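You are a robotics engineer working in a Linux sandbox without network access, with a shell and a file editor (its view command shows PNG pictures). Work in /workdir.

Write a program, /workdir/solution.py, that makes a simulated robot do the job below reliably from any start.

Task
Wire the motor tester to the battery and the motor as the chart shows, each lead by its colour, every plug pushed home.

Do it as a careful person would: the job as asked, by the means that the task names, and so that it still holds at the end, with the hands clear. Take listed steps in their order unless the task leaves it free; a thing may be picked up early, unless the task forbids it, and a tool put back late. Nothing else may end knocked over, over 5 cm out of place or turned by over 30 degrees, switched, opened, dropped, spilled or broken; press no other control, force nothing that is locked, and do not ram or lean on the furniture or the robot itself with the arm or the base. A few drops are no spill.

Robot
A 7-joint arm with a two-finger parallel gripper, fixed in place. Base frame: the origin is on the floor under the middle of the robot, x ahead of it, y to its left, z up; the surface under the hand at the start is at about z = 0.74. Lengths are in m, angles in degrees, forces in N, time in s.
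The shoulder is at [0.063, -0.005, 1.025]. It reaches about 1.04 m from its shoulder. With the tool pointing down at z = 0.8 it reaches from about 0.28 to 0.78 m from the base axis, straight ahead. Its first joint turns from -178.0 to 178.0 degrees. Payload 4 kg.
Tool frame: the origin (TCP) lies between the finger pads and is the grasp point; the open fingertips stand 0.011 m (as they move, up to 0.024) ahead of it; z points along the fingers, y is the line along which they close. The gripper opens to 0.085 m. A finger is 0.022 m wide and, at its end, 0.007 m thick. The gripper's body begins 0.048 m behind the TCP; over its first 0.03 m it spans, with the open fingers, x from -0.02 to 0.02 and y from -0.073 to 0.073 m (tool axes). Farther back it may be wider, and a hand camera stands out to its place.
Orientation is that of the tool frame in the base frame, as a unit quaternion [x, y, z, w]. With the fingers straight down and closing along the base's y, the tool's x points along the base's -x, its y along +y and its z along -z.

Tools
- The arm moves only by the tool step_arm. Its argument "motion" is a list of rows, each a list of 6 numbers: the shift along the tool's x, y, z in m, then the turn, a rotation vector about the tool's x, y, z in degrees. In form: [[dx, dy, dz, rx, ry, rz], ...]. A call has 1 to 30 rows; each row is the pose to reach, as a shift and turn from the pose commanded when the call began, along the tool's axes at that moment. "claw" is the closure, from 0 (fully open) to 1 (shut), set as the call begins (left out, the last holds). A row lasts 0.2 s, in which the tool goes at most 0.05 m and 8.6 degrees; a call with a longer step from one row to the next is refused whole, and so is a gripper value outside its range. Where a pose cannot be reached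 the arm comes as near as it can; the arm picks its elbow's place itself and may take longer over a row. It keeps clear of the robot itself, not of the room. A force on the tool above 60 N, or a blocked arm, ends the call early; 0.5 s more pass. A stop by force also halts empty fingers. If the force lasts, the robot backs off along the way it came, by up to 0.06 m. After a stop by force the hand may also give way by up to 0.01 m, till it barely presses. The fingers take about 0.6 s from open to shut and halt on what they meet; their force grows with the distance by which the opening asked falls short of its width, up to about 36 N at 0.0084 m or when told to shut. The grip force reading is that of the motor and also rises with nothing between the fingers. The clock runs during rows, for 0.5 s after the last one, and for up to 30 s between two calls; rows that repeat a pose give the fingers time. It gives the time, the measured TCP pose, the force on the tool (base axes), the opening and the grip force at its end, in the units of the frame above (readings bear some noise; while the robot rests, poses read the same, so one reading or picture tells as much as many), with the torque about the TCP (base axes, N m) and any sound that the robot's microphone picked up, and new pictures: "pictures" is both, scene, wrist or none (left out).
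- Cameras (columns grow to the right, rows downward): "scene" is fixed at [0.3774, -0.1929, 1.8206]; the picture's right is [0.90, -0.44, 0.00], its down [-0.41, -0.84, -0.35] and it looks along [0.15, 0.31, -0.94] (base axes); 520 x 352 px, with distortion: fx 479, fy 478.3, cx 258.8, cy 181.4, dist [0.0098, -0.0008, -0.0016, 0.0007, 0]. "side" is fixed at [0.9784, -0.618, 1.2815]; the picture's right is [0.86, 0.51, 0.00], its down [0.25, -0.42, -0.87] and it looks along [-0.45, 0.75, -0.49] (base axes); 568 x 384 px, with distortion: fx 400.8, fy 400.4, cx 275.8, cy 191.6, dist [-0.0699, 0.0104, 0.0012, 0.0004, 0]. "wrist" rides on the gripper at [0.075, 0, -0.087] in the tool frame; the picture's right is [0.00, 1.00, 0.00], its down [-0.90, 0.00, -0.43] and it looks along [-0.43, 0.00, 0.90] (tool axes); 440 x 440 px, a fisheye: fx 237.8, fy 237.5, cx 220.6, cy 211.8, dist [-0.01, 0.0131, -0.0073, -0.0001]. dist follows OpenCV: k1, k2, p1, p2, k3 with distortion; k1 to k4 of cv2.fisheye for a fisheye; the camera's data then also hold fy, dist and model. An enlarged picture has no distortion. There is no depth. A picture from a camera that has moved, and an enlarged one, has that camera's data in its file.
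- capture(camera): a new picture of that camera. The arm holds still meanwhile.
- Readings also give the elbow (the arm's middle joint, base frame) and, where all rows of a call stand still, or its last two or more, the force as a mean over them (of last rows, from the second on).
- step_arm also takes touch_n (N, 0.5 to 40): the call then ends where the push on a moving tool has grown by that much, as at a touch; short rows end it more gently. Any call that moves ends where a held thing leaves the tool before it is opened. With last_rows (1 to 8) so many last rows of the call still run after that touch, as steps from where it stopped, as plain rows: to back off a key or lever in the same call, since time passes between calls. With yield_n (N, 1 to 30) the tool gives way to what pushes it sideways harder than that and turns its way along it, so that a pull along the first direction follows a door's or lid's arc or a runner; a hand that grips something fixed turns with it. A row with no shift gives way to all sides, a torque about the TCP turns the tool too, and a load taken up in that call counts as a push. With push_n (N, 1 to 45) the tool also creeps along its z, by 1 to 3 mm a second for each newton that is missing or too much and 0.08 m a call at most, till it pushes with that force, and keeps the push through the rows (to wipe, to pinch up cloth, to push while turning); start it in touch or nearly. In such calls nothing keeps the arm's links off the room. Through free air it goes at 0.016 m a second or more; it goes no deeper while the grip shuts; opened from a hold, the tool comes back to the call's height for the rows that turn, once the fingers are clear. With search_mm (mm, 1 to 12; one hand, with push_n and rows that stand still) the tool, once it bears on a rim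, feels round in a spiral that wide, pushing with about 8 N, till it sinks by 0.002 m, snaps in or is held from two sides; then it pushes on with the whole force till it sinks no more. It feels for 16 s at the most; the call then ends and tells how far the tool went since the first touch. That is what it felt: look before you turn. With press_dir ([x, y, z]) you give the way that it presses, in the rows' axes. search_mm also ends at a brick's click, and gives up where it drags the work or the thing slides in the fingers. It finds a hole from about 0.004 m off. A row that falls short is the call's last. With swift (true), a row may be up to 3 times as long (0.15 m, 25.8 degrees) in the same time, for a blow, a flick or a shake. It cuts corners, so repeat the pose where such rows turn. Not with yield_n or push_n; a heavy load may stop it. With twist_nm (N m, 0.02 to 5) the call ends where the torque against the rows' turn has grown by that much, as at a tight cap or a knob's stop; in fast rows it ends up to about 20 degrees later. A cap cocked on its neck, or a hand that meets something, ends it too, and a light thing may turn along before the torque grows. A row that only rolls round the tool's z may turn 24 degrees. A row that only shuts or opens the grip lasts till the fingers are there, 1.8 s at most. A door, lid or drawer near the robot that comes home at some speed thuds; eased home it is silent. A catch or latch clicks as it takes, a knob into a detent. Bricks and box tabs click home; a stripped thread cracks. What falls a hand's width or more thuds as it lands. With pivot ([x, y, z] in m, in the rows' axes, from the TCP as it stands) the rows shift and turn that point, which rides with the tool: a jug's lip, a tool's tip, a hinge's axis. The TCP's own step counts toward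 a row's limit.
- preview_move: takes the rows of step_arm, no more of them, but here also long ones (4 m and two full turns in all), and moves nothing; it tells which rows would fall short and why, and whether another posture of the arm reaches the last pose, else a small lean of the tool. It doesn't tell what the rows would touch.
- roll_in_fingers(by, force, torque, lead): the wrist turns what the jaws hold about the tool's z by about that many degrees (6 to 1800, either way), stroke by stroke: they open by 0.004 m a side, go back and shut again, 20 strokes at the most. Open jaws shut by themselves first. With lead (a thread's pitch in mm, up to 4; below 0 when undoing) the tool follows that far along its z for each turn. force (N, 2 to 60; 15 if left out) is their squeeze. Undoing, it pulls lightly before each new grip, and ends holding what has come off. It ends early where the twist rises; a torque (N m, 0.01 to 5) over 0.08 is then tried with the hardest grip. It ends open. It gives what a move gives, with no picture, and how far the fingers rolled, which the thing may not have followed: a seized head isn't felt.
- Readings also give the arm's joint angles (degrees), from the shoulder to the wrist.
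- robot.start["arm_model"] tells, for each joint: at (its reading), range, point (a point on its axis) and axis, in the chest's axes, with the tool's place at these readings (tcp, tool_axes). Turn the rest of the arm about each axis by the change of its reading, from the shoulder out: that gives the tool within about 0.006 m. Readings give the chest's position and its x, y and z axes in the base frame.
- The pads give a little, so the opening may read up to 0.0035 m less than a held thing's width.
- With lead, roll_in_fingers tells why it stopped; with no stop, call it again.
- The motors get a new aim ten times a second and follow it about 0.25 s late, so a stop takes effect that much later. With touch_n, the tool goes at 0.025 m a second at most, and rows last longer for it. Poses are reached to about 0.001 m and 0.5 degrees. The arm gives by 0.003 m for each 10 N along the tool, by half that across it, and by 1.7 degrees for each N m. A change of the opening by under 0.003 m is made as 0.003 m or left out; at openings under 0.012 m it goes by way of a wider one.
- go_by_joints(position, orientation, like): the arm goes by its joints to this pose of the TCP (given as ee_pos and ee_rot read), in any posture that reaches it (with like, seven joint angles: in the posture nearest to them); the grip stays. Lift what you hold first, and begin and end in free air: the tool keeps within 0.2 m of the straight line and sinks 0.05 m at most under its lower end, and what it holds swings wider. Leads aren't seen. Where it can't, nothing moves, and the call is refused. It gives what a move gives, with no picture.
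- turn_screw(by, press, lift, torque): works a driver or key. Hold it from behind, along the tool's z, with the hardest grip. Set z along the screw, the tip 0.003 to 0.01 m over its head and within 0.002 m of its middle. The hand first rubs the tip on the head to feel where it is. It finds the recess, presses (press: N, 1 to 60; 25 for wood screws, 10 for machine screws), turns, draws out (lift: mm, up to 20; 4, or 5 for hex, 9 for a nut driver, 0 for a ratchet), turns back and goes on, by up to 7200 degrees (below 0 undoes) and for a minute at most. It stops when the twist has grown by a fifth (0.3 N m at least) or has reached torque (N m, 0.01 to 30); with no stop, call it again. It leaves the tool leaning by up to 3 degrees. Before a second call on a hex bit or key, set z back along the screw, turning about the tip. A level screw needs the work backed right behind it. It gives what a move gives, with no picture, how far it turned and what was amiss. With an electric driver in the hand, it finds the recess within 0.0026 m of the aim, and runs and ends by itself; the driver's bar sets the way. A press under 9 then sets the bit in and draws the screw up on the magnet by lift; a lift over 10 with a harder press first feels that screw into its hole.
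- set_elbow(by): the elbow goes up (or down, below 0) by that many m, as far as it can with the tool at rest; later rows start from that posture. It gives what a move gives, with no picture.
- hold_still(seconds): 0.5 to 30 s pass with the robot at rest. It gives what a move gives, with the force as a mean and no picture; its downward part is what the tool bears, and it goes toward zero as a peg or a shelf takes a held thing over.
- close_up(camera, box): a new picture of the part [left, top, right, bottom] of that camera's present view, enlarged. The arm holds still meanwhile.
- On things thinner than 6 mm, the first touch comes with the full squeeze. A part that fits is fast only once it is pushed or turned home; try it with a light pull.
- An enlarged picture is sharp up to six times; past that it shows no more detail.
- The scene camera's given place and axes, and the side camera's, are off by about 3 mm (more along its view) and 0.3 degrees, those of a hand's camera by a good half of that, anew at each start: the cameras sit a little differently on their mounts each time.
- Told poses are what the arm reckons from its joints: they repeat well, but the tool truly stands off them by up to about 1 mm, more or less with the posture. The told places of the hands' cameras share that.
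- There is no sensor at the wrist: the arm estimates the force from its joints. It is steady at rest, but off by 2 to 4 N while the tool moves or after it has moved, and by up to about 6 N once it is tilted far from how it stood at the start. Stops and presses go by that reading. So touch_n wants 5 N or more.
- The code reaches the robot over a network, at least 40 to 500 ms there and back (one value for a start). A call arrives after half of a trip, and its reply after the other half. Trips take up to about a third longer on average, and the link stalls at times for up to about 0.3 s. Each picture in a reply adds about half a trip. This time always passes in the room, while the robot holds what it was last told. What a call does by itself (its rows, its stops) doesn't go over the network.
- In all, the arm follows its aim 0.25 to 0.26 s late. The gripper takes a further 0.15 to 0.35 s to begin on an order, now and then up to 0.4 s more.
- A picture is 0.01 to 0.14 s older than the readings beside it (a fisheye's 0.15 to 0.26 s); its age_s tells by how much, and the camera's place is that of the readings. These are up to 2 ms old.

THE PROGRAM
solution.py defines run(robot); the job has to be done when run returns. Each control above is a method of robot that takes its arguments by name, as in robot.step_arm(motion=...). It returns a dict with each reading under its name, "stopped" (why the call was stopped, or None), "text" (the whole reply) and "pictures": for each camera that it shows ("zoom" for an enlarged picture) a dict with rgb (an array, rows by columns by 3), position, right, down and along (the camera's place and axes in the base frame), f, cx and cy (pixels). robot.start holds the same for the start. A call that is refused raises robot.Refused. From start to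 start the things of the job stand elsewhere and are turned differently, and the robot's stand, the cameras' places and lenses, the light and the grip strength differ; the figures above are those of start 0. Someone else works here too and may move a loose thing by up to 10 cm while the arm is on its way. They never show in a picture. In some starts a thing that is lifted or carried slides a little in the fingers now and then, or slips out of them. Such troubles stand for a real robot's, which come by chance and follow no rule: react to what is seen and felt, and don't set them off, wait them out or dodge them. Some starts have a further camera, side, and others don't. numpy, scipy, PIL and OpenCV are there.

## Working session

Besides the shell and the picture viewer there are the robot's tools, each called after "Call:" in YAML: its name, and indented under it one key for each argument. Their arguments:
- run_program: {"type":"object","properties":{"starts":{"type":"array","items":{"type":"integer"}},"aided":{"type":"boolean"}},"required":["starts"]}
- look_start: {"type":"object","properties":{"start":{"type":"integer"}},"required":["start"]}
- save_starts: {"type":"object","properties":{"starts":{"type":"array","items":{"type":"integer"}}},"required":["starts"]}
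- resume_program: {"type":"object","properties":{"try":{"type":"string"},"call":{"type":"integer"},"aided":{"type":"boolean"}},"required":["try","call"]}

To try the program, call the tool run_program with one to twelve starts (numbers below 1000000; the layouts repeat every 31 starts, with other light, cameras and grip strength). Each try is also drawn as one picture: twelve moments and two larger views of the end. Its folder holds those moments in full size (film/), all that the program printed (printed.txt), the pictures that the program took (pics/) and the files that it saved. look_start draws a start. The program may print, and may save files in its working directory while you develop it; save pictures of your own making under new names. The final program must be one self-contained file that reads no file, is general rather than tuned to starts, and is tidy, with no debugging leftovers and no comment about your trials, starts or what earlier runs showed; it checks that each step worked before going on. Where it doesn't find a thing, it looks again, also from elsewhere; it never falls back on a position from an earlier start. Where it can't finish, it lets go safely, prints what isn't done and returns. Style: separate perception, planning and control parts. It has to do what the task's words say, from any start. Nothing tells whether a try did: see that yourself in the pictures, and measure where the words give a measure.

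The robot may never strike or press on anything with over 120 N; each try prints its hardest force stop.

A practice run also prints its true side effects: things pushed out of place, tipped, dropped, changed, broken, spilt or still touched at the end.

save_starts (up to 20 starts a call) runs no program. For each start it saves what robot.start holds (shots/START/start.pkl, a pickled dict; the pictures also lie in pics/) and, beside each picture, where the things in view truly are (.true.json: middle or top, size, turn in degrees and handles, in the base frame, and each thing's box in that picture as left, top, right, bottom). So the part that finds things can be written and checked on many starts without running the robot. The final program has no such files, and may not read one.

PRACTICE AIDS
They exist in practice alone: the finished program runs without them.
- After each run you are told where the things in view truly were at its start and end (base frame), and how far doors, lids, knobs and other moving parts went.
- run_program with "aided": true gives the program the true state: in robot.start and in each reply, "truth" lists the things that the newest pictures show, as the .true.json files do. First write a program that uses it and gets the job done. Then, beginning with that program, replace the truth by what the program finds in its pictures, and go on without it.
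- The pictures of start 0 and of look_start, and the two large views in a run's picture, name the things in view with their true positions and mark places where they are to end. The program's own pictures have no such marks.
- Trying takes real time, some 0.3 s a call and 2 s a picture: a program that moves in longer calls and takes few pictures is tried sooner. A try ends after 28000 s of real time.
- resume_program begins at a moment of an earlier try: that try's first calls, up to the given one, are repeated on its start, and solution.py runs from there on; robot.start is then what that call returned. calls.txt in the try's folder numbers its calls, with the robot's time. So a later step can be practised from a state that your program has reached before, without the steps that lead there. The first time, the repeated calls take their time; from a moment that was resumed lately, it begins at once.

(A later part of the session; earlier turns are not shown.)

View /workdir/tmp/ends.png

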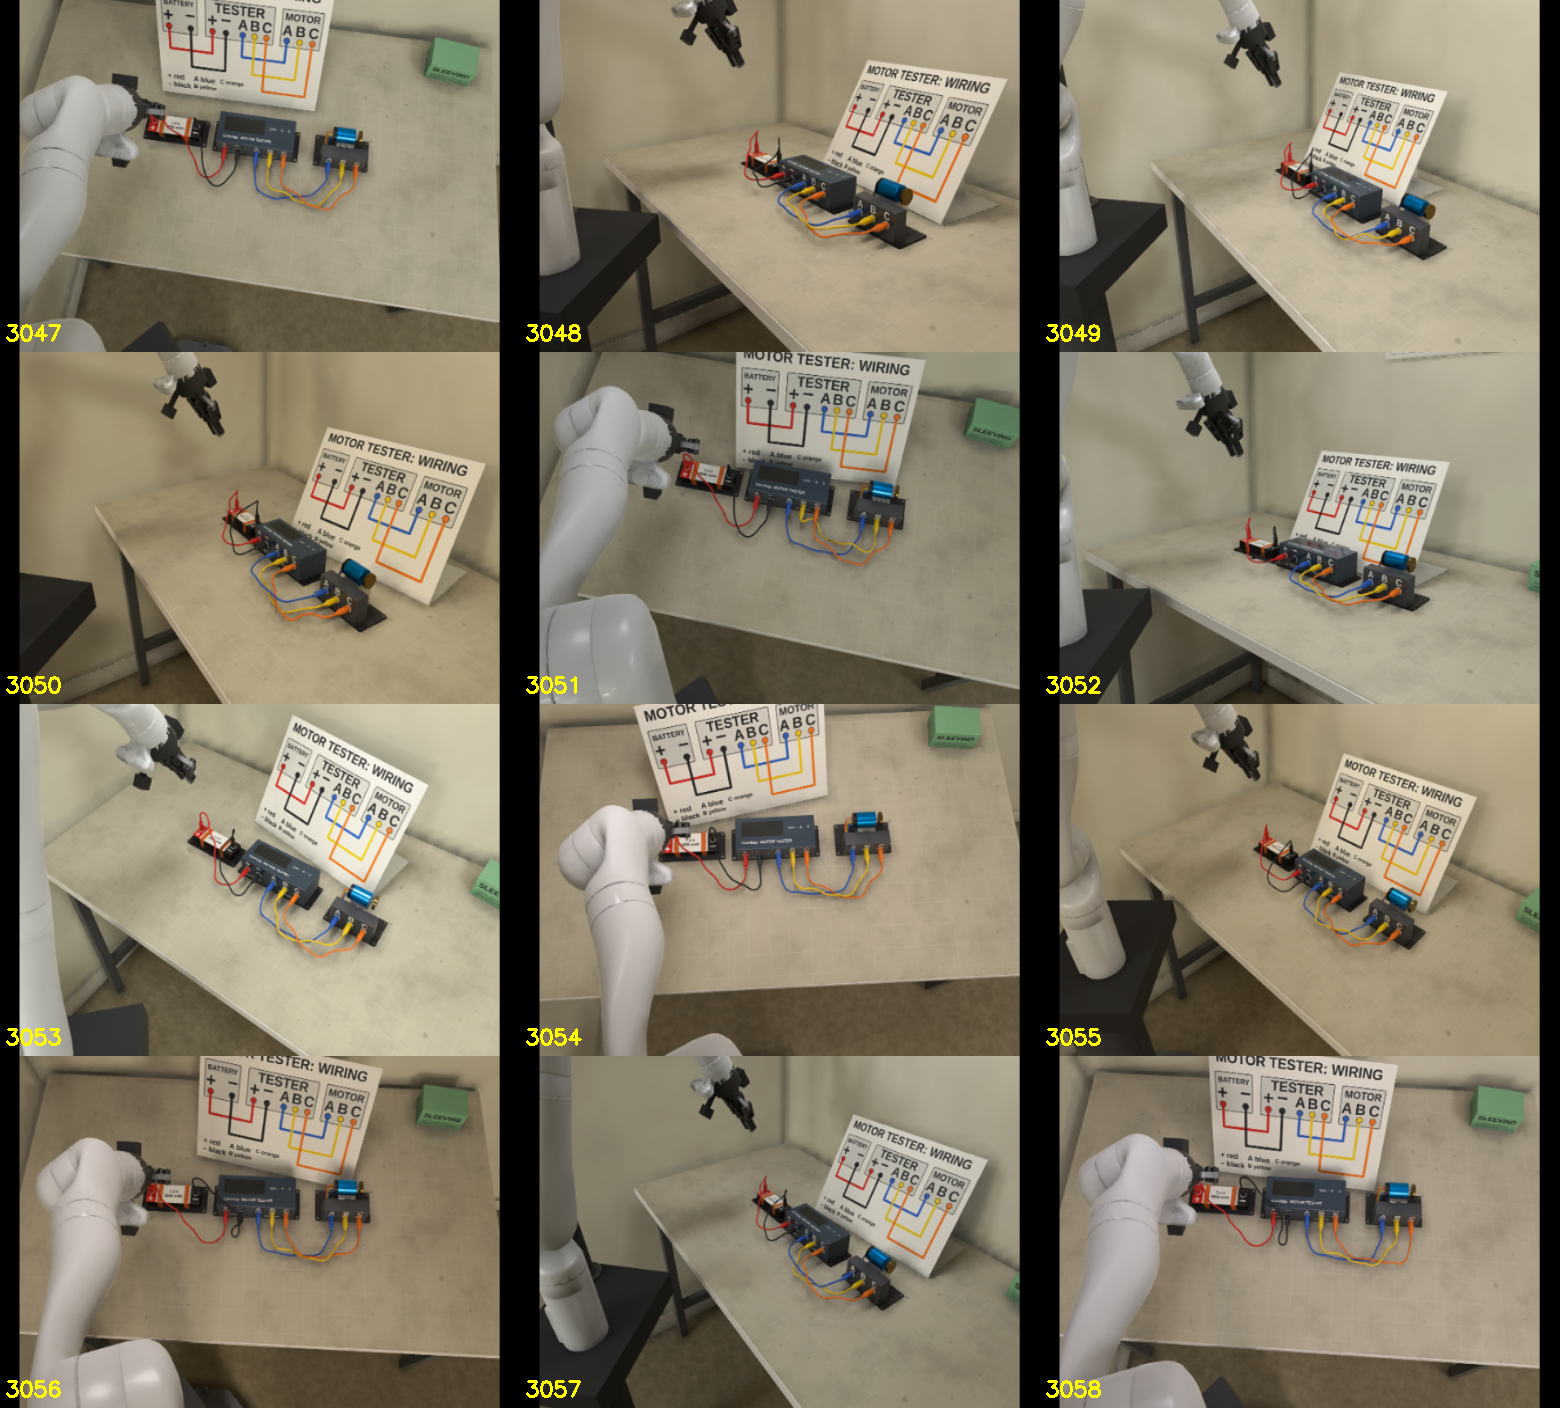

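```bash
cd /workdir && cat src/10_kin.py src/11_hand.py src/20_view.py src/21_rings.py src/22_bench.py
```

```text
class Kinematics:
    """Forward and inverse kinematics of the arm, for batches of postures (degrees)."""

    def __init__(self, start):
        model = start["arm_model"]
        chest = np.array(start["chest position"])
        axes = np.array(start["chest axes"]).T
        self.zero = np.array(model["at"])
        self.low, self.high = np.array(model["range"]).T
        self.points = chest + np.array(model["point"]) @ axes.T
        self.axes = np.array([unit(axes @ a) for a in model["axis"]])
        self.tcp = chest + axes @ model["tcp"]
        self.tool = axes @ np.array(model["tool_axes"]).T
        self.skew = np.array([np.cross(np.eye(3), a) for a in self.axes])

    def forward(self, q):
        """Tool position, tool axes, joint points and joint axes."""
        angle = np.radians(q - self.zero)[:, :, None, None]
        turns = np.eye(3) + np.sin(angle) * self.skew + (1 - np.cos(angle)) * (self.skew @ self.skew)
        R, t = np.tile(np.eye(3), (len(q), 1, 1)), np.zeros((len(q), 3))
        points, axes = np.zeros((2, len(q), 7, 3))
        for j in range(7):
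            points[:, j], axes[:, j] = R @ self.points[j] + t, R @ self.axes[j]
            R = R @ turns[:, j]
            t = points[:, j] - R @ self.points[j]
        return R @ self.tcp + t, R @ self.tool, points, axes

    def solve(self, q, p, R, rounds):
        """Least-motion steps to the pose; gives the postures and whether they reach it."""
        for k in range(rounds + 1):
            at, tool, points, axes = self.forward(q)
            error = np.hstack([p - at, 0.3 * Rotation.from_matrix(R @ tool.transpose(0, 2, 1)).as_rotvec()])
            if k == rounds:
                return q, np.linalg.norm(error, axis=1) < 0.002
            J = np.concatenate([np.cross(axes, at[:, None] - points), 0.3 * axes], axis=2)
            J *= np.clip(self.margin(q) / 20, 0.15, 1)[:, :, None]
            gram = J.transpose(0, 2, 1) @ J + 1e-4 * np.eye(6)
            step = np.degrees(J @ np.linalg.solve(gram, error[:, :, None]))[:, :, 0]
            step *= np.clip(self.margin(q) / 20, 0.15, 1)
            step /= np.maximum(1, np.abs(step).max(axis=1, keepdims=True) / 25)
            q = np.clip(q + step, self.low, self.high)

    def drift(self, q, offsets):
        """What takes the hand from where the readings put it to where it is, if they are off by the offsets."""
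        p, R, _, _ = self.forward(np.array([q + offsets, q]))
        return Pose(p[0], R[0]).then(Pose(p[1], R[1]).inverse())

    def margin(self, q):
        return np.minimum(q - self.low, self.high - q)

    def postures(self, p, R):
        """Postures that reach the pose, with the elbow and the wrist set in different ways."""
        azimuth = math.degrees(math.atan2(p[1], p[0] - self.points[0, 0]))
        seeds = np.array([[azimuth + 0.6 * swing, 40, swing, 90, roll, bend, spin]
                          for swing in (0, -35, 35, -70, 70)
                          for roll, bend in ((-0.7 * swing, 60), (math.copysign(180, swing) - 0.7 * swing, -60))
                          for spin in (-120, 0, 120)], float)
        q, reached = self.solve(np.clip(seeds, self.low + 10, self.high - 10), p, R, 25)
        q = q[reached]
        return q[[k for k in range(len(q)) if not (np.abs(q[:k] - q[k]).max(axis=1) < 15).any()]]


class Block(NamedTuple):
    """A box between two corners that are given in the frame of its pose."""
    pose: Pose
    low: np.ndarray
    high: np.ndarray

    def distance(self, points):
        local = self.pose.local(points)
        gaps = np.maximum(self.low - local, local - self.high)
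        return np.linalg.norm(np.maximum(gaps, 0), axis=-1) + np.minimum(gaps.max(axis=-1), 0)

    def corners(self):
        return self.pose.apply(grid(*zip(self.low, self.high)))


def block(pose, x0, x1, y0, y1, z0, z1):
    """A block with its bounds in mm."""
    return Block(pose, np.array([x0, y0, z0]) * MM, np.array([x1, y1, z1]) * MM)


def clearance(points, blocks):
    return min((b.distance(points).min() for b in blocks), default=math.inf)


@functools.cache
def hand_points(opening):
    """Points on the outside of the fingers, the gripper's body, the wrist and the cameras, in the tool frame."""
    half, points = opening / MM / 2, []
    for z in (23.5, 19.5, 13, 7, 1, -5, -10, -15, -20, -28, -36, -46, -58, -70, -82):
        wide = np.interp(z, (-46, -36, -5, 1), (20, 14, 14, 11))
        outer = np.interp(z, (-82, -70, -20, -5, 19.5, 23.5), (45, 66, half + 33, half + 15, half + 14, half + 7))
        points.append(grid((-wide, 0, wide), (-outer, -half, half, outer), (z,)))
    points.append([[*(47 * level(angle)[:2]), z] for angle in range(0, 360, 30)
                   for z in (*range(-95, -200, -25), -240, -285, -330)])
    points.append(grid((-57, -33), (-15, 0, 15), (-75, -98, -122)))
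    points.append(grid((60, 79, 98), (-20, 0, 20), (-78, -100, -122)))
    points.append(grid((35, 58, 82), (-47, -24, 0, 24, 47), (-128, -152, -175)))
    return np.vstack(points) * MM
# ======================================================================================
# Perception
# ======================================================================================

class View:
    """A picture with its camera; the camera's frame has x to the right, y down, z ahead."""

    def __init__(self, picture, joints=None):
        self.joints = joints
        axes = np.column_stack([picture[key] for key in ("right", "down", "along")])
        self.rgb = np.asarray(picture["rgb"])
        self.pose = Pose(np.array(picture["position"], float), Rotation.from_matrix(axes).as_matrix())
        self.focal = np.array([picture["f"], picture.get("fy", picture["f"])], float)
        self.centre = np.array([picture["cx"], picture["cy"]], float)
        self.fisheye = picture["dist"] if picture.get("model") == "fisheye" else None

    def pixels(self, local):
        """Pixels of points that are given in the camera's frame."""
        xy, z = local[..., :2], local[..., 2:]
        if self.fisheye is None:
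            return self.centre + self.focal * xy / np.maximum(z, 1e-6)
        r = np.maximum(np.linalg.norm(xy, axis=-1, keepdims=True), 1e-9)
        angle = np.arctan2(r, z)
        return self.centre + self.focal * xy / r * angle * np.polyval([*self.fisheye[::-1], 1], angle ** 2)

    def project(self, points):
        return self.pixels(self.pose.local(points))

    def inside(self, pixels, border=1):
        return ((pixels >= border) & (pixels < np.array(self.rgb.shape[1::-1]) - 1 - border)).all(axis=-1)

    def on_plane(self, pixels, z):
        """Where the rays of an undistorted picture meet the level z."""
        xy = (np.asarray(pixels, float) - self.centre) / self.focal
        rays = np.concatenate([xy, np.ones_like(xy[..., :1])], axis=-1) @ self.pose.R.T
        return self.pose.p + rays * (z - self.pose.p[2]) / np.minimum(rays[..., 2:], -1e-6)

    def covered(self, blocks):
        """The mask of the pixels that the blocks hide."""
        mask = np.zeros(self.rgb.shape[:2], np.uint8)
        for corners in (b.corners() for b in blocks):
            if self.pose.local(corners)[:, 2].min() > 0.02:
                cv2.fillConvexPoly(mask, cv2.convexHull(self.project(corners).round().astype(np.int32)), 1)
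        return mask > 0


def sample(image, pixels):
    """Bilinear samples at pixels of any shape."""
    flat = np.asarray(pixels, np.float32).reshape(-1, 2)
    padded = np.zeros((-(-len(flat) // 1024) * 1024, 2), np.float32)
    padded[:len(flat)] = flat
    values = cv2.remap(image, padded.reshape(-1, 1024, 2), None, cv2.INTER_LINEAR, borderMode=cv2.BORDER_REPLICATE)
    return values.reshape(-1, *image.shape[2:])[:len(flat)].reshape(*np.shape(pixels)[:-1], *image.shape[2:])


def disc(radius):
    size = 2 * max(1, round(radius)) + 1
    return cv2.getStructuringElement(cv2.MORPH_ELLIPSE, (size, size))


# ---- Sockets and devices ---------------------------------------------------------------

class Ring(NamedTuple):
    view: View
    pixel: np.ndarray
    point: np.ndarray
    redness: float


def ring_outline(white, hole, radius):
    """The ellipse round a dark spot that has a white ring of about that radius, or None."""
    angles = np.linspace(0, 2 * np.pi, 48, endpoint=False)
    rays = np.column_stack([np.cos(angles), np.sin(angles)])
    reach = np.linspace(0, 1.7 * radius, 70)
    profiles = sample(white, hole + rays[:, None] * reach[:, None])
    outline = []
    for ray, profile in zip(rays, profiles):
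        fallen = np.flatnonzero((profile < 0.8 * np.maximum.accumulate(profile))
                                & (np.maximum.accumulate(profile) > 1.15 * profile[0] + 5))
        if len(fallen):
            top = profile[:fallen[0]].argmax()
            half = (profile[top] + profile[fallen[0]:fallen[0] + 8].min()) / 2
            k = top + np.argmax(profile[top:] < half)
            outline.append(hole + ray * np.interp(half, profile[[k, k - 1]], reach[[k, k - 1]]))
    outline = kept = np.array(outline, np.float32)
    for tolerance in (0.2, 0.1, 0.06, 0.05):
        if len(kept) < 32:
            return None
        centre, axes, angle = cv2.fitEllipse(kept)
        half_axes = np.maximum(np.array(axes) / 2, 1e-3)
        offsets = (outline - centre) @ on_table(0, 0, angle, 0).R[:2, :2] / half_axes
        kept = outline[np.abs(np.linalg.norm(offsets, axis=1) - 1) < tolerance]
    if len(kept) < 36 or np.linalg.norm(hole - centre) > 0.25 * half_axes.max():
        return None
    return np.array(centre), half_axes


def find_rings(view):
    """The white rings of the sockets in an enlarged picture."""
    height = TABLE + DEVICES["tester"]["sockets"][0][2] * MM

    def expected_radius(pixel):
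        return view.focal[0] * RING_RADIUS / view.pose.local(view.on_plane(pixel, height))[2]

    white = cv2.GaussianBlur(view.rgb.min(axis=2).astype(np.float32), (0, 0), 0.7)
    radius = np.clip(expected_radius(np.array(white.shape[::-1]) / 2), 6, 60)
    smooth = cv2.GaussianBlur(white, (0, 0), radius / 12)
    pits = cv2.morphologyEx(smooth, cv2.MORPH_CLOSE, disc(0.55 * radius)) - smooth
    pits = cv2.GaussianBlur(pits, (0, 0), radius / 10)
    rows, cols = np.nonzero((pits > 14) & (pits == cv2.dilate(pits, disc(0.4 * radius))))
    rings = []
    for k in np.argsort(-pits[rows, cols])[:150]:
        hole = np.array([cols[k], rows[k]], float)
        radius = expected_radius(hole)
        found = ring_outline(white, hole, radius) if radius > 5 and view.inside(hole, radius) else None
        if found is None or not 0.75 < found[1].max() / radius < 1.3:
            continue
        if all(np.linalg.norm(found[0] - ring.pixel) > radius for ring in rings):
            around = found[0] + 1.3 * found[1].max() * unit(grid((-1, -0.4, 0.4, 1), (-1, -0.4, 0.4, 1)))
            red, green, _ = np.median(sample(view.rgb, around), axis=0)
            rings.append(Ring(view, found[0], view.on_plane(found[0], height), (red - green) / (red + green + 20)))
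    return rings


def socket_places(name):
    return np.array(DEVICES[name]["sockets"], float) * MM


def match_device(name, rings, needed):
    """The device's pose from the spacing of its sockets, and the rings that are left over."""
    model, best = socket_places(name), None
    points = np.array([ring.point for ring in rings]).reshape(-1, 3) * [1, 1, 0]
    for (i, first), (j, second) in itertools.permutations(enumerate(rings), 2):
        span = points[j] - points[i]
        if name == "battery":
            plausible = first.redness > second.redness + 0.2
        else:
            plausible = np.cross(points[i] - first.view.pose.p, span)[2] < 0
        for a, b in itertools.combinations(range(len(model)), 2):
            if not plausible or abs(np.linalg.norm(span) / (model[b, 0] - model[a, 0]) - 1) > 0.07:
                continue
            origin = (points[i] + points[j]) / 2 - unit(span) * (model[a, 0] + model[b, 0]) / 2
            pose = on_table(*origin[:2], heading_of(span), TABLE)
            gaps = np.linalg.norm((pose.apply(model) * [1, 1, 0])[:, None] - points, axis=2)
            misses = np.minimum(gaps.min(axis=1), 5 * MM)
            if (misses < 5 * MM).sum() >= needed and (best is None or misses.sum() < best[0]):
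                best = misses.sum(), pose, [r for r, gap in zip(rings, gaps.min(axis=0)) if gap > 12 * MM]
    return (None, rings) if best is None else best[1:]


def match_covered_battery(tester, rings):
    """The pose of a battery that stands square beside the tester and shows only one socket, or None."""
    rings = [ring for ring in rings if tester.local(ring.point)[0] < -0.12]
    counts = [sum(np.linalg.norm(ring.point - other.point) < 12 * MM for other in rings) for ring in rings]
    if max(counts, default=0) < 2:
        return None
    ring = rings[np.argmax(counts)]
    origin = ring.point - tester.R @ socket_places("battery")[0 if ring.redness > 0.3 else 1]
    return Pose(np.array([*origin[:2], TABLE]), tester.R)


def match_devices(rings, lenient):
    """Rough poses of the three devices, or None."""
    poses = {}
    for name, needed in (("tester", 4), ("battery", 2), ("motor", 3)):
        poses[name], rings = match_device(name, rings, needed)
    if lenient and poses["tester"] and not poses["battery"]:
        poses["battery"] = match_covered_battery(poses["tester"], rings)
    return poses if all(poses.values()) else None


class Calibration(NamedTuple):
    """How far the joints' readings are off, and the camera from its given place on the hand."""
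    joints: np.ndarray
    camera: Pose

    def corrected(self, kinematics, view):
        return kinematics.drift(view.joints, self.joints).then(view.pose).then(self.camera)


def refine_devices(rough, rings, kinematics):
    """The device poses and the calibration that fit the sightings of the sockets best.

    Also gives, for each device, the number of its sockets whose places two sightings or more bear out.
    """
    sightings = [(name, place, ring) for name, pose in rough.items() for place in socket_places(name) for ring in rings
                 if np.linalg.norm((ring.point - pose.apply(place))[:2]) < 15 * MM]

    def unpack(x):
        poses = {name: on_table(*(pose.p[:2] + MM * d[:2]), heading_of(pose.R[:, 0]) + d[2], TABLE + MM * d[3])
                 for (name, pose), d in zip(rough.items(), x[13:].reshape(-1, 4))}
        return poses, Calibration(x[:7], Pose(MM * x[7:10], Rotation.from_rotvec(x[10:13], degrees=True).as_matrix()))

    def misses(x):
        poses, calibration = unpack(x)
        cameras = {view: calibration.corrected(kinematics, view) for view in {ring.view for ring in rings}}
        local = [cameras[ring.view].local(poses[name].apply(place)) for name, place, ring in sightings]
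        return np.array([(ring.view.pixels(p) - ring.pixel) * p[2] / ring.view.focal
                         for p, (_, _, ring) in zip(local, sightings)]).reshape(-1, 2)

    def residuals(x):
        poses = unpack(x)[0]
        askew = heading_of(poses["tester"].R.T @ poses["battery"].R[:, 0])
        return np.concatenate([misses(x).ravel() / (0.25 * MM), x / spread, [askew]])

    spread = np.array([0.1] * 7 + [1.5] * 3 + [0.15] * 3 + [30, 30, 20, 0.3] * len(rough))
    x = 0 * spread
    for tolerance in (2 * MM, 1 * MM):
        x = least_squares(residuals, x, loss="soft_l1", max_nfev=60).x
        sightings = [sighting for sighting, miss in zip(sightings, misses(x)) if np.linalg.norm(miss) < tolerance]
    counts = Counter((name, place[0]) for name, place, _ in sightings)
    return *unpack(x), Counter(name for (name, _), count in counts.items() if count >= 2)
```

Call:
run_program:
  starts: [3059,3060,3061,3062,3063,3064,3065,3067,3068,3069,3070,3071]

```text
start 3059: the program ran to its end; ended at 853 s after 500 calls; force stops 0; side effects: none; picture: runs/057_start3059/film.png
truly, at the start (base frame, m): black lead middle [0.37, 0.457, 0.743]; black plug middle [0.235, 0.552, 0.746], turned 82.0 degrees; black plug middle [0.505, 0.362, 0.746], turned 158.0 degrees; red lead middle [0.292, 0.325, 0.743]; red plug middle [0.201, 0.475, 0.746], turned -151.0 degrees; red plug middle [0.387, 0.178, 0.746], turned 37.0 degrees; blue lead middle [0.463, 0.208, 0.743]; blue plug middle [0.358, 0.319, 0.746], turned -137.0 degrees; blue plug middle [0.573, 0.101, 0.746], turned 45.0 degrees; yellow lead middle [0.648, 0.136, 0.743]; yellow plug middle [0.528, 0.231, 0.746], turned -129.0 degrees; yellow plug middle [0.768, 0.041, 0.746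], turned -128.0 degrees; orange lead middle [0.578, 0.087, 0.743]; orange plug middle [0.455, 0.178, 0.746], turned 53.0 degrees; orange plug middle [0.697, -0.008, 0.746], turned -132.0 degrees
truly, at the end (base frame, m): black lead middle [0.399, 0.435, 0.803]; black plug middle [0.421, 0.532, 0.78], turned -151.0 degrees; black plug middle [0.466, 0.411, 0.774], turned 135.0 degrees; red lead middle [0.358, 0.494, 0.802]; red plug middle [0.341, 0.612, 0.78], turned -16.0 degrees; red plug middle [0.441, 0.436, 0.774], turned -15.0 degrees; blue lead middle [0.526, 0.274, 0.773]; blue plug middle [0.499, 0.378, 0.774], turned 132.0 degrees; blue plug middle [0.629, 0.248, 0.774], turned -46.0 degrees; yellow lead middle [0.539, 0.241, 0.761]; yellow plug middle [0.524, 0.353, 0.774], turned 147.0 degrees; yellow plug middle [0.654, 0.223, 0.774], turned -16.0 degrees; orange lead middle [0.563, 0.214, 0.768]; orange plug middle [0.549, 0.328, 0.774], turned -65.0 degrees; orange plug middle [0.679, 0.198, 0.774], turned -25.0 degrees; wiring chart middle [0.617, 0.537, 0.873], turned -41.0 degrees

start 3060: the program ran to its end; ended at 875 s after 484 calls; force stops 0; side effects: none; picture: runs/057_start3060/film.png
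truly, at the start (base frame, m): black lead middle [0.449, 0.306, 0.743]; black plug middle [0.32, 0.409, 0.746], turned 90.0 degrees; black plug middle [0.577, 0.202, 0.746], turned -168.0 degrees; red lead middle [0.358, 0.34, 0.743]; red plug middle [0.225, 0.454, 0.746], turned -132.0 degrees; red plug middle [0.495, 0.231, 0.746], turned 56.0 degrees; blue lead middle [0.737, 0.033, 0.743]; blue plug middle [0.645, 0.156, 0.746], turned -147.0 degrees; blue plug middle [0.833, -0.086, 0.746], turned 38.0 degrees; yellow lead middle [0.628, 0.143, 0.748]; yellow plug middle [0.528, 0.259, 0.746], turned -125.0 degrees; yellow plug middle [0.731, 0.029, 0.746], turned -135.0 degrees; orange lead middle [0.507, -0.036, 0.743]; orange plug middle [0.395, 0.069, 0.746], turned 46.0 degrees; orange plug middle [0.615, -0.144, 0.746], turned -138.0 degrees
truly, at the end (base frame, m): black lead middle [0.467, 0.293, 0.805]; black plug middle [0.492, 0.39, 0.78], turned 164.0 degrees; black plug middle [0.537, 0.269, 0.774], turned -167.0 degrees; red lead middle [0.429, 0.353, 0.803]; red plug middle [0.412, 0.471, 0.78], turned -16.0 degrees; red plug middle [0.512, 0.294, 0.774], turned -36.0 degrees; blue lead middle [0.587, 0.122, 0.762]; blue plug middle [0.57, 0.236, 0.774], turned -45.0 degrees; blue plug middle [0.7, 0.106, 0.774], turned -45.0 degrees; yellow lead middle [0.612, 0.095, 0.766]; yellow plug middle [0.595, 0.211, 0.774], turned -54.0 degrees; yellow plug middle [0.725, 0.081, 0.774], turned -79.0 degrees; orange lead middle [0.633, 0.072, 0.768]; orange plug middle [0.619, 0.187, 0.774], turned -143.0 degrees; orange plug middle [0.749, 0.057, 0.774], turned 19.0 degrees; wiring chart middle [0.679, 0.464, 0.873], turned -50.0 degrees

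start 3061: the program ran to its end; ended at 1001 s after 427 calls; force stops 0; side effects: none; picture: runs/057_start3061/film.png
truly, at the start (base frame, m): black lead middle [0.456, 0.084, 0.743]; black plug middle [0.454, 0.25, 0.746], turned 28.0 degrees; black plug middle [0.458, -0.08, 0.746], turned 104.0 degrees; red lead middle [0.316, -0.003, 0.743]; red plug middle [0.321, 0.172, 0.746], turned 176.0 degrees; red plug middle [0.317, -0.178, 0.746], turned 5.0 degrees; blue lead middle [0.494, -0.245, 0.743]; blue plug middle [0.496, -0.092, 0.746], turned 178.0 degrees; blue plug middle [0.498, -0.398, 0.746], turned 4.0 degrees; yellow lead middle [0.495, -0.339, 0.745]; yellow plug middle [0.514, -0.186, 0.746], turned 163.0 degrees; yellow plug middle [0.485, -0.491, 0.746], turned 164.0 degrees; orange lead middle [0.3, -0.309, 0.743]; orange plug middle [0.286, -0.156, 0.746], turned 4.0 degrees; orange plug middle [0.308, -0.461, 0.746], turned -180.0 degrees
truly, at the end (base frame, m): black lead middle [0.499, -0.024, 0.794]; black plug middle [0.574, 0.028, 0.78], turned -60.0 degrees; black plug middle [0.52, -0.089, 0.774], turned -135.0 degrees; red lead middle [0.503, 0.046, 0.804]; red plug middle [0.574, 0.142, 0.78], turned -60.0 degrees; red plug middle [0.52, -0.054, 0.774], turned 87.0 degrees; blue lead middle [0.451, -0.225, 0.767]; blue plug middle [0.52, -0.136, 0.774], turned 113.0 degrees; blue plug middle [0.52, -0.32, 0.774], turned -155.0 degrees; yellow lead middle [0.45, -0.263, 0.769]; yellow plug middle [0.52, -0.171, 0.774], turned 90.0 degrees; yellow plug middle [0.52, -0.355, 0.774], turned 90.0 degrees; orange lead middle [0.449, -0.296, 0.77]; orange plug middle [0.52, -0.206, 0.774], turned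 93.0 degrees; orange plug middle [0.52, -0.39, 0.774], turned -20.0 degrees; wiring chart middle [0.788, -0.001, 0.873], turned -97.0 degrees

start 3062: the program ran to its end; ended at 707 s after 394 calls; force stops 0; side effects: none; picture: runs/057_start3062/film.png
truly, at the start (base frame, m): black lead middle [0.409, 0.479, 0.743]; black plug middle [0.276, 0.576, 0.746], turned 81.0 degrees; black plug middle [0.542, 0.381, 0.746], turned 157.0 degrees; red lead middle [0.337, 0.395, 0.743]; red plug middle [0.231, 0.534, 0.746], turned -145.0 degrees; red plug middle [0.446, 0.259, 0.746], turned 43.0 degrees; blue lead middle [0.702, 0.175, 0.743]; blue plug middle [0.592, 0.282, 0.746], turned -135.0 degrees; blue plug middle [0.815, 0.072, 0.746], turned 47.0 degrees; yellow lead middle [0.496, 0.128, 0.743]; yellow plug middle [0.375, 0.222, 0.746], turned -129.0 degrees; yellow plug middle [0.617, 0.035, 0.746], turned -126.0 degrees; orange lead middle [0.612, 0.125, 0.743]; orange plug middle [0.545, 0.263, 0.746], turned 25.0 degrees; orange plug middle [0.674, -0.015, 0.746], turned -159.0 degrees
truly, at the end (base frame, m): black lead middle [0.504, 0.401, 0.808]; black plug middle [0.528, 0.496, 0.78], turned 165.0 degrees; black plug middle [0.572, 0.375, 0.774], turned -179.0 degrees; red lead middle [0.464, 0.459, 0.803]; red plug middle [0.447, 0.577, 0.78], turned -16.0 degrees; red plug middle [0.547, 0.4, 0.774], turned 20.0 degrees; blue lead middle [0.621, 0.23, 0.764]; blue plug middle [0.605, 0.342, 0.774], turned -103.0 degrees; blue plug middle [0.735, 0.212, 0.774], turned -51.0 degrees; yellow lead middle [0.644, 0.205, 0.768]; yellow plug middle [0.63, 0.317, 0.774], turned 171.0 degrees; yellow plug middle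 [0.76, 0.187, 0.774], turned 3.0 degrees; orange lead middle [0.679, 0.186, 0.771]; orange plug middle [0.655, 0.293, 0.774], turned -46.0 degrees; orange plug middle [0.785, 0.163, 0.774], turned -45.0 degrees; wiring chart middle [0.764, 0.511, 0.873], turned -45.0 degrees

start 3063: the program ran to its end; ended at 910 s after 495 calls; force stops 0; side effects: none; picture: runs/057_start3063/film.png
truly, at the start (base frame, m): black lead middle [0.403, 0.351, 0.743]; black plug middle [0.264, 0.44, 0.746], turned 84.0 degrees; black plug middle [0.542, 0.262, 0.746], turned 160.0 degrees; red lead middle [0.34, 0.179, 0.743]; red plug middle [0.227, 0.313, 0.746], turned -142.0 degrees; red plug middle [0.456, 0.049, 0.746], turned 46.0 degrees; blue lead middle [0.706, 0.105, 0.743]; blue plug middle [0.598, 0.213, 0.746], turned 49.0 degrees; blue plug middle [0.817, -0.001, 0.746], turned 165.0 degrees; yellow lead middle [0.498, 0.002, 0.743]; yellow plug middle [0.421, 0.134, 0.746], turned -150.0 degrees; yellow plug middle [0.576, -0.13, 0.746], turned -147.0 degrees; orange lead middle [0.639, -0.019, 0.743]; orange plug middle [0.528, 0.087, 0.746], turned 46.0 degrees; orange plug middle [0.746, -0.127, 0.746], turned -138.0 degrees
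truly, at the end (base frame, m): black lead middle [0.473, 0.3, 0.801]; black plug middle [0.492, 0.39, 0.78], turned -14.0 degrees; black plug middle [0.537, 0.269, 0.774], turned 27.0 degrees; red lead middle [0.429, 0.353, 0.803]; red plug middle [0.411, 0.471, 0.78], turned -15.0 degrees; red plug middle [0.512, 0.294, 0.774], turned -17.0 degrees; blue lead middle [0.585, 0.123, 0.765]; blue plug middle [0.57, 0.236, 0.774], turned -49.0 degrees; blue plug middle [0.7, 0.106, 0.774], turned -45.0 degrees; yellow lead middle [0.608, 0.098, 0.769]; yellow plug middle [0.595, 0.211, 0.774], turned -139.0 degrees; yellow plug middle [0.725, 0.081, 0.774], turned 7.0 degrees; orange lead middle [0.634, 0.072, 0.767]; orange plug middle [0.619, 0.187, 0.774], turned -179.0 degrees; orange plug middle [0.749, 0.057, 0.774], turned -4.0 degrees; wiring chart middle [0.681, 0.498, 0.873], turned -50.0 degrees

start 3064: the program ran to its end; ended at 760 s after 423 calls; force stops 0; side effects: none; picture: runs/057_start3064/film.png
truly, at the start (base frame, m): black lead middle [0.414, 0.536, 0.743]; black plug middle [0.3, 0.656, 0.746], turned 70.0 degrees; black plug middle [0.527, 0.416, 0.746], turned 146.0 degrees; red lead middle [0.338, 0.367, 0.743]; red plug middle [0.245, 0.515, 0.746], turned -150.0 degrees; red plug middle [0.435, 0.221, 0.746], turned 38.0 degrees; blue lead middle [0.755, 0.163, 0.743]; blue plug middle [0.626, 0.246, 0.746], turned -124.0 degrees; blue plug middle [0.886, 0.084, 0.746], turned 59.0 degrees; yellow lead middle [0.566, 0.191, 0.743]; yellow plug middle [0.459, 0.3, 0.746], turned -136.0 degrees; yellow plug middle [0.674, 0.083, 0.746], turned -135.0 degrees; orange lead middle [0.621, 0.076, 0.743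]; orange plug middle [0.509, 0.18, 0.746], turned 46.0 degrees; orange plug middle [0.73, -0.032, 0.746], turned -138.0 degrees
truly, at the end (base frame, m): black lead middle [0.511, 0.407, 0.802]; black plug middle [0.528, 0.496, 0.78], turned -16.0 degrees; black plug middle [0.572, 0.375, 0.774], turned -41.0 degrees; red lead middle [0.465, 0.459, 0.803]; red plug middle [0.447, 0.577, 0.78], turned -15.0 degrees; red plug middle [0.547, 0.4, 0.774], turned 135.0 degrees; blue lead middle [0.621, 0.23, 0.764]; blue plug middle [0.605, 0.342, 0.774], turned -162.0 degrees; blue plug middle [0.735, 0.212, 0.774], turned -52.0 degrees; yellow lead middle [0.644, 0.205, 0.766]; yellow plug middle [0.63, 0.317, 0.774], turned 155.0 degrees; yellow plug middle [0.76, 0.187, 0.774], turned 129.0 degrees; orange lead middle [0.669, 0.178, 0.768]; orange plug middle [0.655, 0.293, 0.774], turned -125.0 degrees; orange plug middle [0.785, 0.163, 0.774], turned -23.0 degrees; wiring chart middle [0.756, 0.551, 0.873], turned -57.0 degrees

start 3065: the program ran to its end; ended at 809 s after 498 calls; force stops 0; side effects: none; picture: runs/057_start3065/film.png
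truly, at the start (base frame, m): black lead middle [0.465, 0.475, 0.743]; black plug middle [0.383, 0.616, 0.746], turned 37.0 degrees; black plug middle [0.57, 0.344, 0.746], turned -163.0 degrees; red lead middle [0.378, 0.312, 0.743]; red plug middle [0.279, 0.456, 0.746], turned -148.0 degrees; red plug middle [0.481, 0.171, 0.746], turned 45.0 degrees; blue lead middle [0.744, 0.199, 0.743]; blue plug middle [0.638, 0.31, 0.746], turned -137.0 degrees; blue plug middle [0.853, 0.093, 0.746], turned 45.0 degrees; yellow lead middle [0.595, 0.163, 0.743]; yellow plug middle [0.469, 0.249, 0.746], turned -125.0 degrees; yellow plug middle [0.722, 0.077, 0.746], turned -124.0 degrees; orange lead middle [0.511, 0.151, 0.747]; orange plug middle [0.374, 0.221, 0.746], turned 67.0 degrees; orange plug middle [0.642, 0.072, 0.746], turned 109.0 degrees
truly, at the end (base frame, m): black lead middle [0.497, 0.398, 0.789]; black plug middle [0.527, 0.496, 0.78], turned -15.0 degrees; black plug middle [0.572, 0.375, 0.774], turned 8.0 degrees; red lead middle [0.464, 0.459, 0.801]; red plug middle [0.447, 0.577, 0.78], turned -15.0 degrees; red plug middle [0.547, 0.4, 0.774], turned -29.0 degrees; blue lead middle [0.621, 0.227, 0.769]; blue plug middle [0.605, 0.342, 0.774], turned 159.0 degrees; blue plug middle [0.735, 0.212, 0.774], turned 135.0 degrees; yellow lead middle [0.643, 0.204, 0.77]; yellow plug middle [0.63, 0.317, 0.774], turned -155.0 degrees; yellow plug middle [0.76, 0.187, 0.774], turned -10.0 degrees; orange lead middle [0.669, 0.178, 0.772]; orange plug middle [0.655, 0.293, 0.774], turned -136.0 degrees; orange plug middle [0.785, 0.163, 0.774], turned -48.0 degrees

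start 3067: the program ran to its end; ended at 847 s after 464 calls; force stops 0; side effects: none; picture: runs/057_start3067/film.png
truly, at the start (base frame, m): black lead middle [0.532, 0.162, 0.757]; black plug middle [0.575, 0.316, 0.746], turned -122.0 degrees; black plug middle [0.495, -0.002, 0.746], turned 118.0 degrees; red lead middle [0.329, 0.069, 0.743]; red plug middle [0.343, 0.243, 0.746], turned 173.0 degrees; red plug middle [0.319, -0.106, 0.746], turned 1.0 degrees; blue lead middle [0.339, -0.146, 0.743]; blue plug middle [0.393, -0.002, 0.746], turned 159.0 degrees; blue plug middle [0.291, -0.291, 0.746], turned -19.0 degrees; yellow lead middle [0.466, -0.195, 0.743]; yellow plug middle [0.442, -0.044, 0.746], turned -172.0 degrees; yellow plug middle [0.491, -0.347, 0.746], turned -169.0 degrees; orange lead middle [0.411, -0.279, 0.743]; orange plug middle [0.434, -0.128, 0.746], turned -10.0 degrees; orange plug middle [0.383, -0.43, 0.746], turned 166.0 degrees
truly, at the end (base frame, m): black lead middle [0.482, 0.076, 0.789]; black plug middle [0.574, 0.128, 0.78], turned 30.0 degrees; black plug middle [0.52, 0.011, 0.774], turned -90.0 degrees; red lead middle [0.506, 0.149, 0.798]; red plug middle [0.574, 0.242, 0.78], turned -60.0 degrees; red plug middle [0.52, 0.046, 0.774], turned -89.0 degrees; blue lead middle [0.45, -0.126, 0.771]; blue plug middle [0.52, -0.036, 0.774], turned 109.0 degrees; blue plug middle [0.52, -0.22, 0.774], turned -27.0 degrees; yellow lead middle [0.45, -0.161, 0.765]; yellow plug middle [0.52, -0.071, 0.774], turned -90.0 degrees; yellow plug middle [0.52, -0.255, 0.774], turned -90.0 degrees; orange lead middle [0.451, -0.197, 0.77]; orange plug middle [0.52, -0.106, 0.774], turned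 76.0 degrees; orange plug middle [0.52, -0.29, 0.774], turned -169.0 degrees; wiring chart middle [0.756, -0.056, 0.873], turned -81.0 degrees

start 3068: the program ran to its end; ended at 733 s after 348 calls; force stops 0; side effects: none; picture: runs/057_start3068/film.png
truly, at the start (base frame, m): black lead middle [0.292, 0.365, 0.743]; black plug middle [0.216, 0.511, 0.746], turned 54.0 degrees; black plug middle [0.368, 0.218, 0.746], turned 131.0 degrees; red lead middle [0.38, 0.416, 0.743]; red plug middle [0.306, 0.573, 0.746], turned 52.0 degrees; red plug middle [0.466, 0.262, 0.746], turned 78.0 degrees; blue lead middle [0.667, 0.071, 0.743]; blue plug middle [0.556, 0.176, 0.746], turned -134.0 degrees; blue plug middle [0.782, -0.03, 0.746], turned 48.0 degrees; yellow lead middle [0.477, 0.073, 0.743]; yellow plug middle [0.34, 0.14, 0.746], turned -116.0 degrees; yellow plug middle [0.615, 0.006, 0.746], turned 178.0 degrees; orange lead middle [0.562, 0.058, 0.743]; orange plug middle [0.447, 0.158, 0.746], turned 48.0 degrees; orange plug middle [0.674, -0.047, 0.746], turned -180.0 degrees; wiring chart middle [0.636, 0.522, 0.873], turned -52.0 degrees
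truly, at the end (base frame, m): black lead middle [0.44, 0.337, 0.806]; black plug middle [0.457, 0.426, 0.78], turned -16.0 degrees; black plug middle [0.501, 0.305, 0.774], turned -91.0 degrees; red lead middle [0.383, 0.386, 0.795]; red plug middle [0.376, 0.506, 0.78], turned -16.0 degrees; red plug middle [0.477, 0.33, 0.774], turned -44.0 degrees; blue lead middle [0.55, 0.159, 0.764]; blue plug middle [0.535, 0.271, 0.774], turned 137.0 degrees; blue plug middle [0.665, 0.141, 0.774], turned -42.0 degrees; yellow lead middle [0.573, 0.134, 0.768]; yellow plug middle [0.559, 0.247, 0.774], turned 120.0 degrees; yellow plug middle [0.689, 0.117, 0.774], turned -99.0 degrees; orange lead middle [0.599, 0.108, 0.766]; orange plug middle [0.584, 0.222, 0.774], turned -158.0 degrees; orange plug middle [0.714, 0.092, 0.774], turned 2.0 degrees; wiring chart middle [0.636, 0.522, 0.873], turned -52.0 degrees

start 3069: the program ran to its end; ended at 923 s after 514 calls; force stops 0; side effects: none; picture: runs/057_start3069/film.png
truly, at the start (base frame, m): black lead middle [0.402, 0.378, 0.743]; black plug middle [0.297, 0.506, 0.746], turned 66.0 degrees; black plug middle [0.506, 0.25, 0.746], turned 142.0 degrees; red lead middle [0.311, 0.317, 0.743]; red plug middle [0.2, 0.451, 0.746], turned -143.0 degrees; red plug middle [0.426, 0.185, 0.746], turned 46.0 degrees; blue lead middle [0.682, 0.088, 0.743]; blue plug middle [0.55, 0.166, 0.746], turned -128.0 degrees; blue plug middle [0.812, 0.009, 0.746], turned 64.0 degrees; yellow lead middle [0.629, 0.018, 0.743]; yellow plug middle [0.515, 0.119, 0.746], turned -133.0 degrees; yellow plug middle [0.744, -0.084, 0.746], turned -131.0 degrees; orange lead middle [0.769, -0.009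, 0.743]; orange plug middle [0.676, 0.113, 0.746], turned -109.0 degrees; orange plug middle [0.861, -0.131, 0.746], turned -148.0 degrees; wiring chart middle [0.734, 0.379, 0.873], turned -40.0 degrees
truly, at the end (base frame, m): black lead middle [0.483, 0.302, 0.809]; black plug middle [0.492, 0.39, 0.78], turned 28.0 degrees; black plug middle [0.537, 0.269, 0.774], turned -38.0 degrees; red lead middle [0.422, 0.353, 0.799]; red plug middle [0.411, 0.471, 0.78], turned -15.0 degrees; red plug middle [0.512, 0.294, 0.774], turned -46.0 degrees; blue lead middle [0.586, 0.123, 0.764]; blue plug middle [0.57, 0.236, 0.774], turned 156.0 degrees; blue plug middle [0.7, 0.106, 0.774], turned -41.0 degrees; yellow lead middle [0.608, 0.098, 0.769]; yellow plug middle [0.595, 0.211, 0.774], turned 162.0 degrees; yellow plug middle [0.725, 0.081, 0.774], turned 23.0 degrees; orange lead middle [0.634, 0.072, 0.766]; orange plug middle [0.619, 0.187, 0.774], turned -101.0 degrees; orange plug middle [0.749, 0.057, 0.774], turned -24.0 degrees; wiring chart middle [0.734, 0.379, 0.873], turned -40.0 degrees

start 3070: the program ran to its end; ended at 890 s after 464 calls; force stops 0; side effects: none; picture: runs/057_start3070/film.png
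truly, at the start (base frame, m): black lead middle [0.262, 0.449, 0.743]; black plug middle [0.147, 0.568, 0.746], turned 71.0 degrees; black plug middle [0.376, 0.33, 0.746], turned 147.0 degrees; red lead middle [0.2, 0.314, 0.743]; red plug middle [0.079, 0.44, 0.746], turned -138.0 degrees; red plug middle [0.325, 0.191, 0.746], turned 49.0 degrees; blue lead middle [0.597, 0.13, 0.746]; blue plug middle [0.497, 0.245, 0.746], turned -133.0 degrees; blue plug middle [0.704, 0.022, 0.746], turned 48.0 degrees; yellow lead middle [0.547, 0.188, 0.744]; yellow plug middle [0.426, 0.281, 0.746], turned -112.0 degrees; yellow plug middle [0.669, 0.098, 0.746], turned 4.0 degrees; orange lead middle [0.416, 0.198, 0.743]; orange plug middle [0.276, 0.258, 0.746], turned 66.0 degrees; orange plug middle [0.555, 0.134, 0.746], turned -118.0 degrees; wiring chart middle [0.664, 0.486, 0.873], turned -44.0 degrees
truly, at the end (base frame, m): black lead middle [0.37, 0.407, 0.792]; black plug middle [0.386, 0.496, 0.78], turned -16.0 degrees; black plug middle [0.431, 0.375, 0.774], turned -19.0 degrees; red lead middle [0.323, 0.459, 0.803]; red plug middle [0.305, 0.577, 0.78], turned -17.0 degrees; red plug middle [0.406, 0.4, 0.774], turned -43.0 degrees; blue lead middle [0.477, 0.234, 0.766]; blue plug middle [0.464, 0.342, 0.774], turned 135.0 degrees; blue plug middle [0.594, 0.212, 0.774], turned 134.0 degrees; yellow lead middle [0.505, 0.215, 0.765]; yellow plug middle [0.489, 0.317, 0.774], turned -44.0 degrees; yellow plug middle [0.619, 0.187, 0.774], turned -45.0 degrees; orange lead middle [0.527, 0.178, 0.767]; orange plug middle [0.513, 0.293, 0.774], turned -179.0 degrees; orange plug middle [0.643, 0.163, 0.774], turned -10.0 degrees; wiring chart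 middle [0.664, 0.486, 0.873], turned -44.0 degrees

start 3071: the program ran to its end; ended at 695 s after 379 calls; force stops 0; side effects: none; picture: runs/057_start3071/film.png
truly, at the start (base frame, m): black lead middle [0.29, 0.532, 0.743]; black plug middle [0.204, 0.673, 0.746], turned 58.0 degrees; black plug middle [0.376, 0.392, 0.746], turned 135.0 degrees; red lead middle [0.258, 0.319, 0.743]; red plug middle [0.146, 0.453, 0.746], turned -142.0 degrees; red plug middle [0.374, 0.187, 0.746], turned 46.0 degrees; blue lead middle [0.654, 0.195, 0.743]; blue plug middle [0.53, 0.285, 0.746], turned -127.0 degrees; blue plug middle [0.781, 0.109, 0.746], turned 55.0 degrees; yellow lead middle [0.406, 0.186, 0.743]; yellow plug middle [0.307, 0.303, 0.746], turned -140.0 degrees; yellow plug middle [0.505, 0.07, 0.746], turned -138.0 degrees; orange lead middle [0.369, 0.137, 0.743]; orange plug middle [0.257, 0.241, 0.746], turned 46.0 degrees; orange plug middle [0.478, 0.029, 0.746], turned -138.0 degrees
truly, at the end (base frame, m): black lead middle [0.406, 0.442, 0.794]; black plug middle [0.422, 0.532, 0.78], turned -15.0 degrees; black plug middle [0.466, 0.411, 0.774], turned 111.0 degrees; red lead middle [0.359, 0.494, 0.804]; red plug middle [0.341, 0.612, 0.78], turned -15.0 degrees; red plug middle [0.441, 0.436, 0.774], turned -30.0 degrees; blue lead middle [0.515, 0.265, 0.765]; blue plug middle [0.499, 0.378, 0.774], turned 144.0 degrees; blue plug middle [0.629, 0.247, 0.774], turned -37.0 degrees; yellow lead middle [0.538, 0.24, 0.767]; yellow plug middle [0.524, 0.353, 0.774], turned -92.0 degrees; yellow plug middle [0.654, 0.223, 0.774], turned 86.0 degrees; orange lead middle [0.563, 0.214, 0.768]; orange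 plug middle [0.549, 0.328, 0.774], turned 159.0 degrees; orange plug middle [0.679, 0.198, 0.774], turned -112.0 degrees; wiring chart middle [0.572, 0.637, 0.873], turned -52.0 degrees
```

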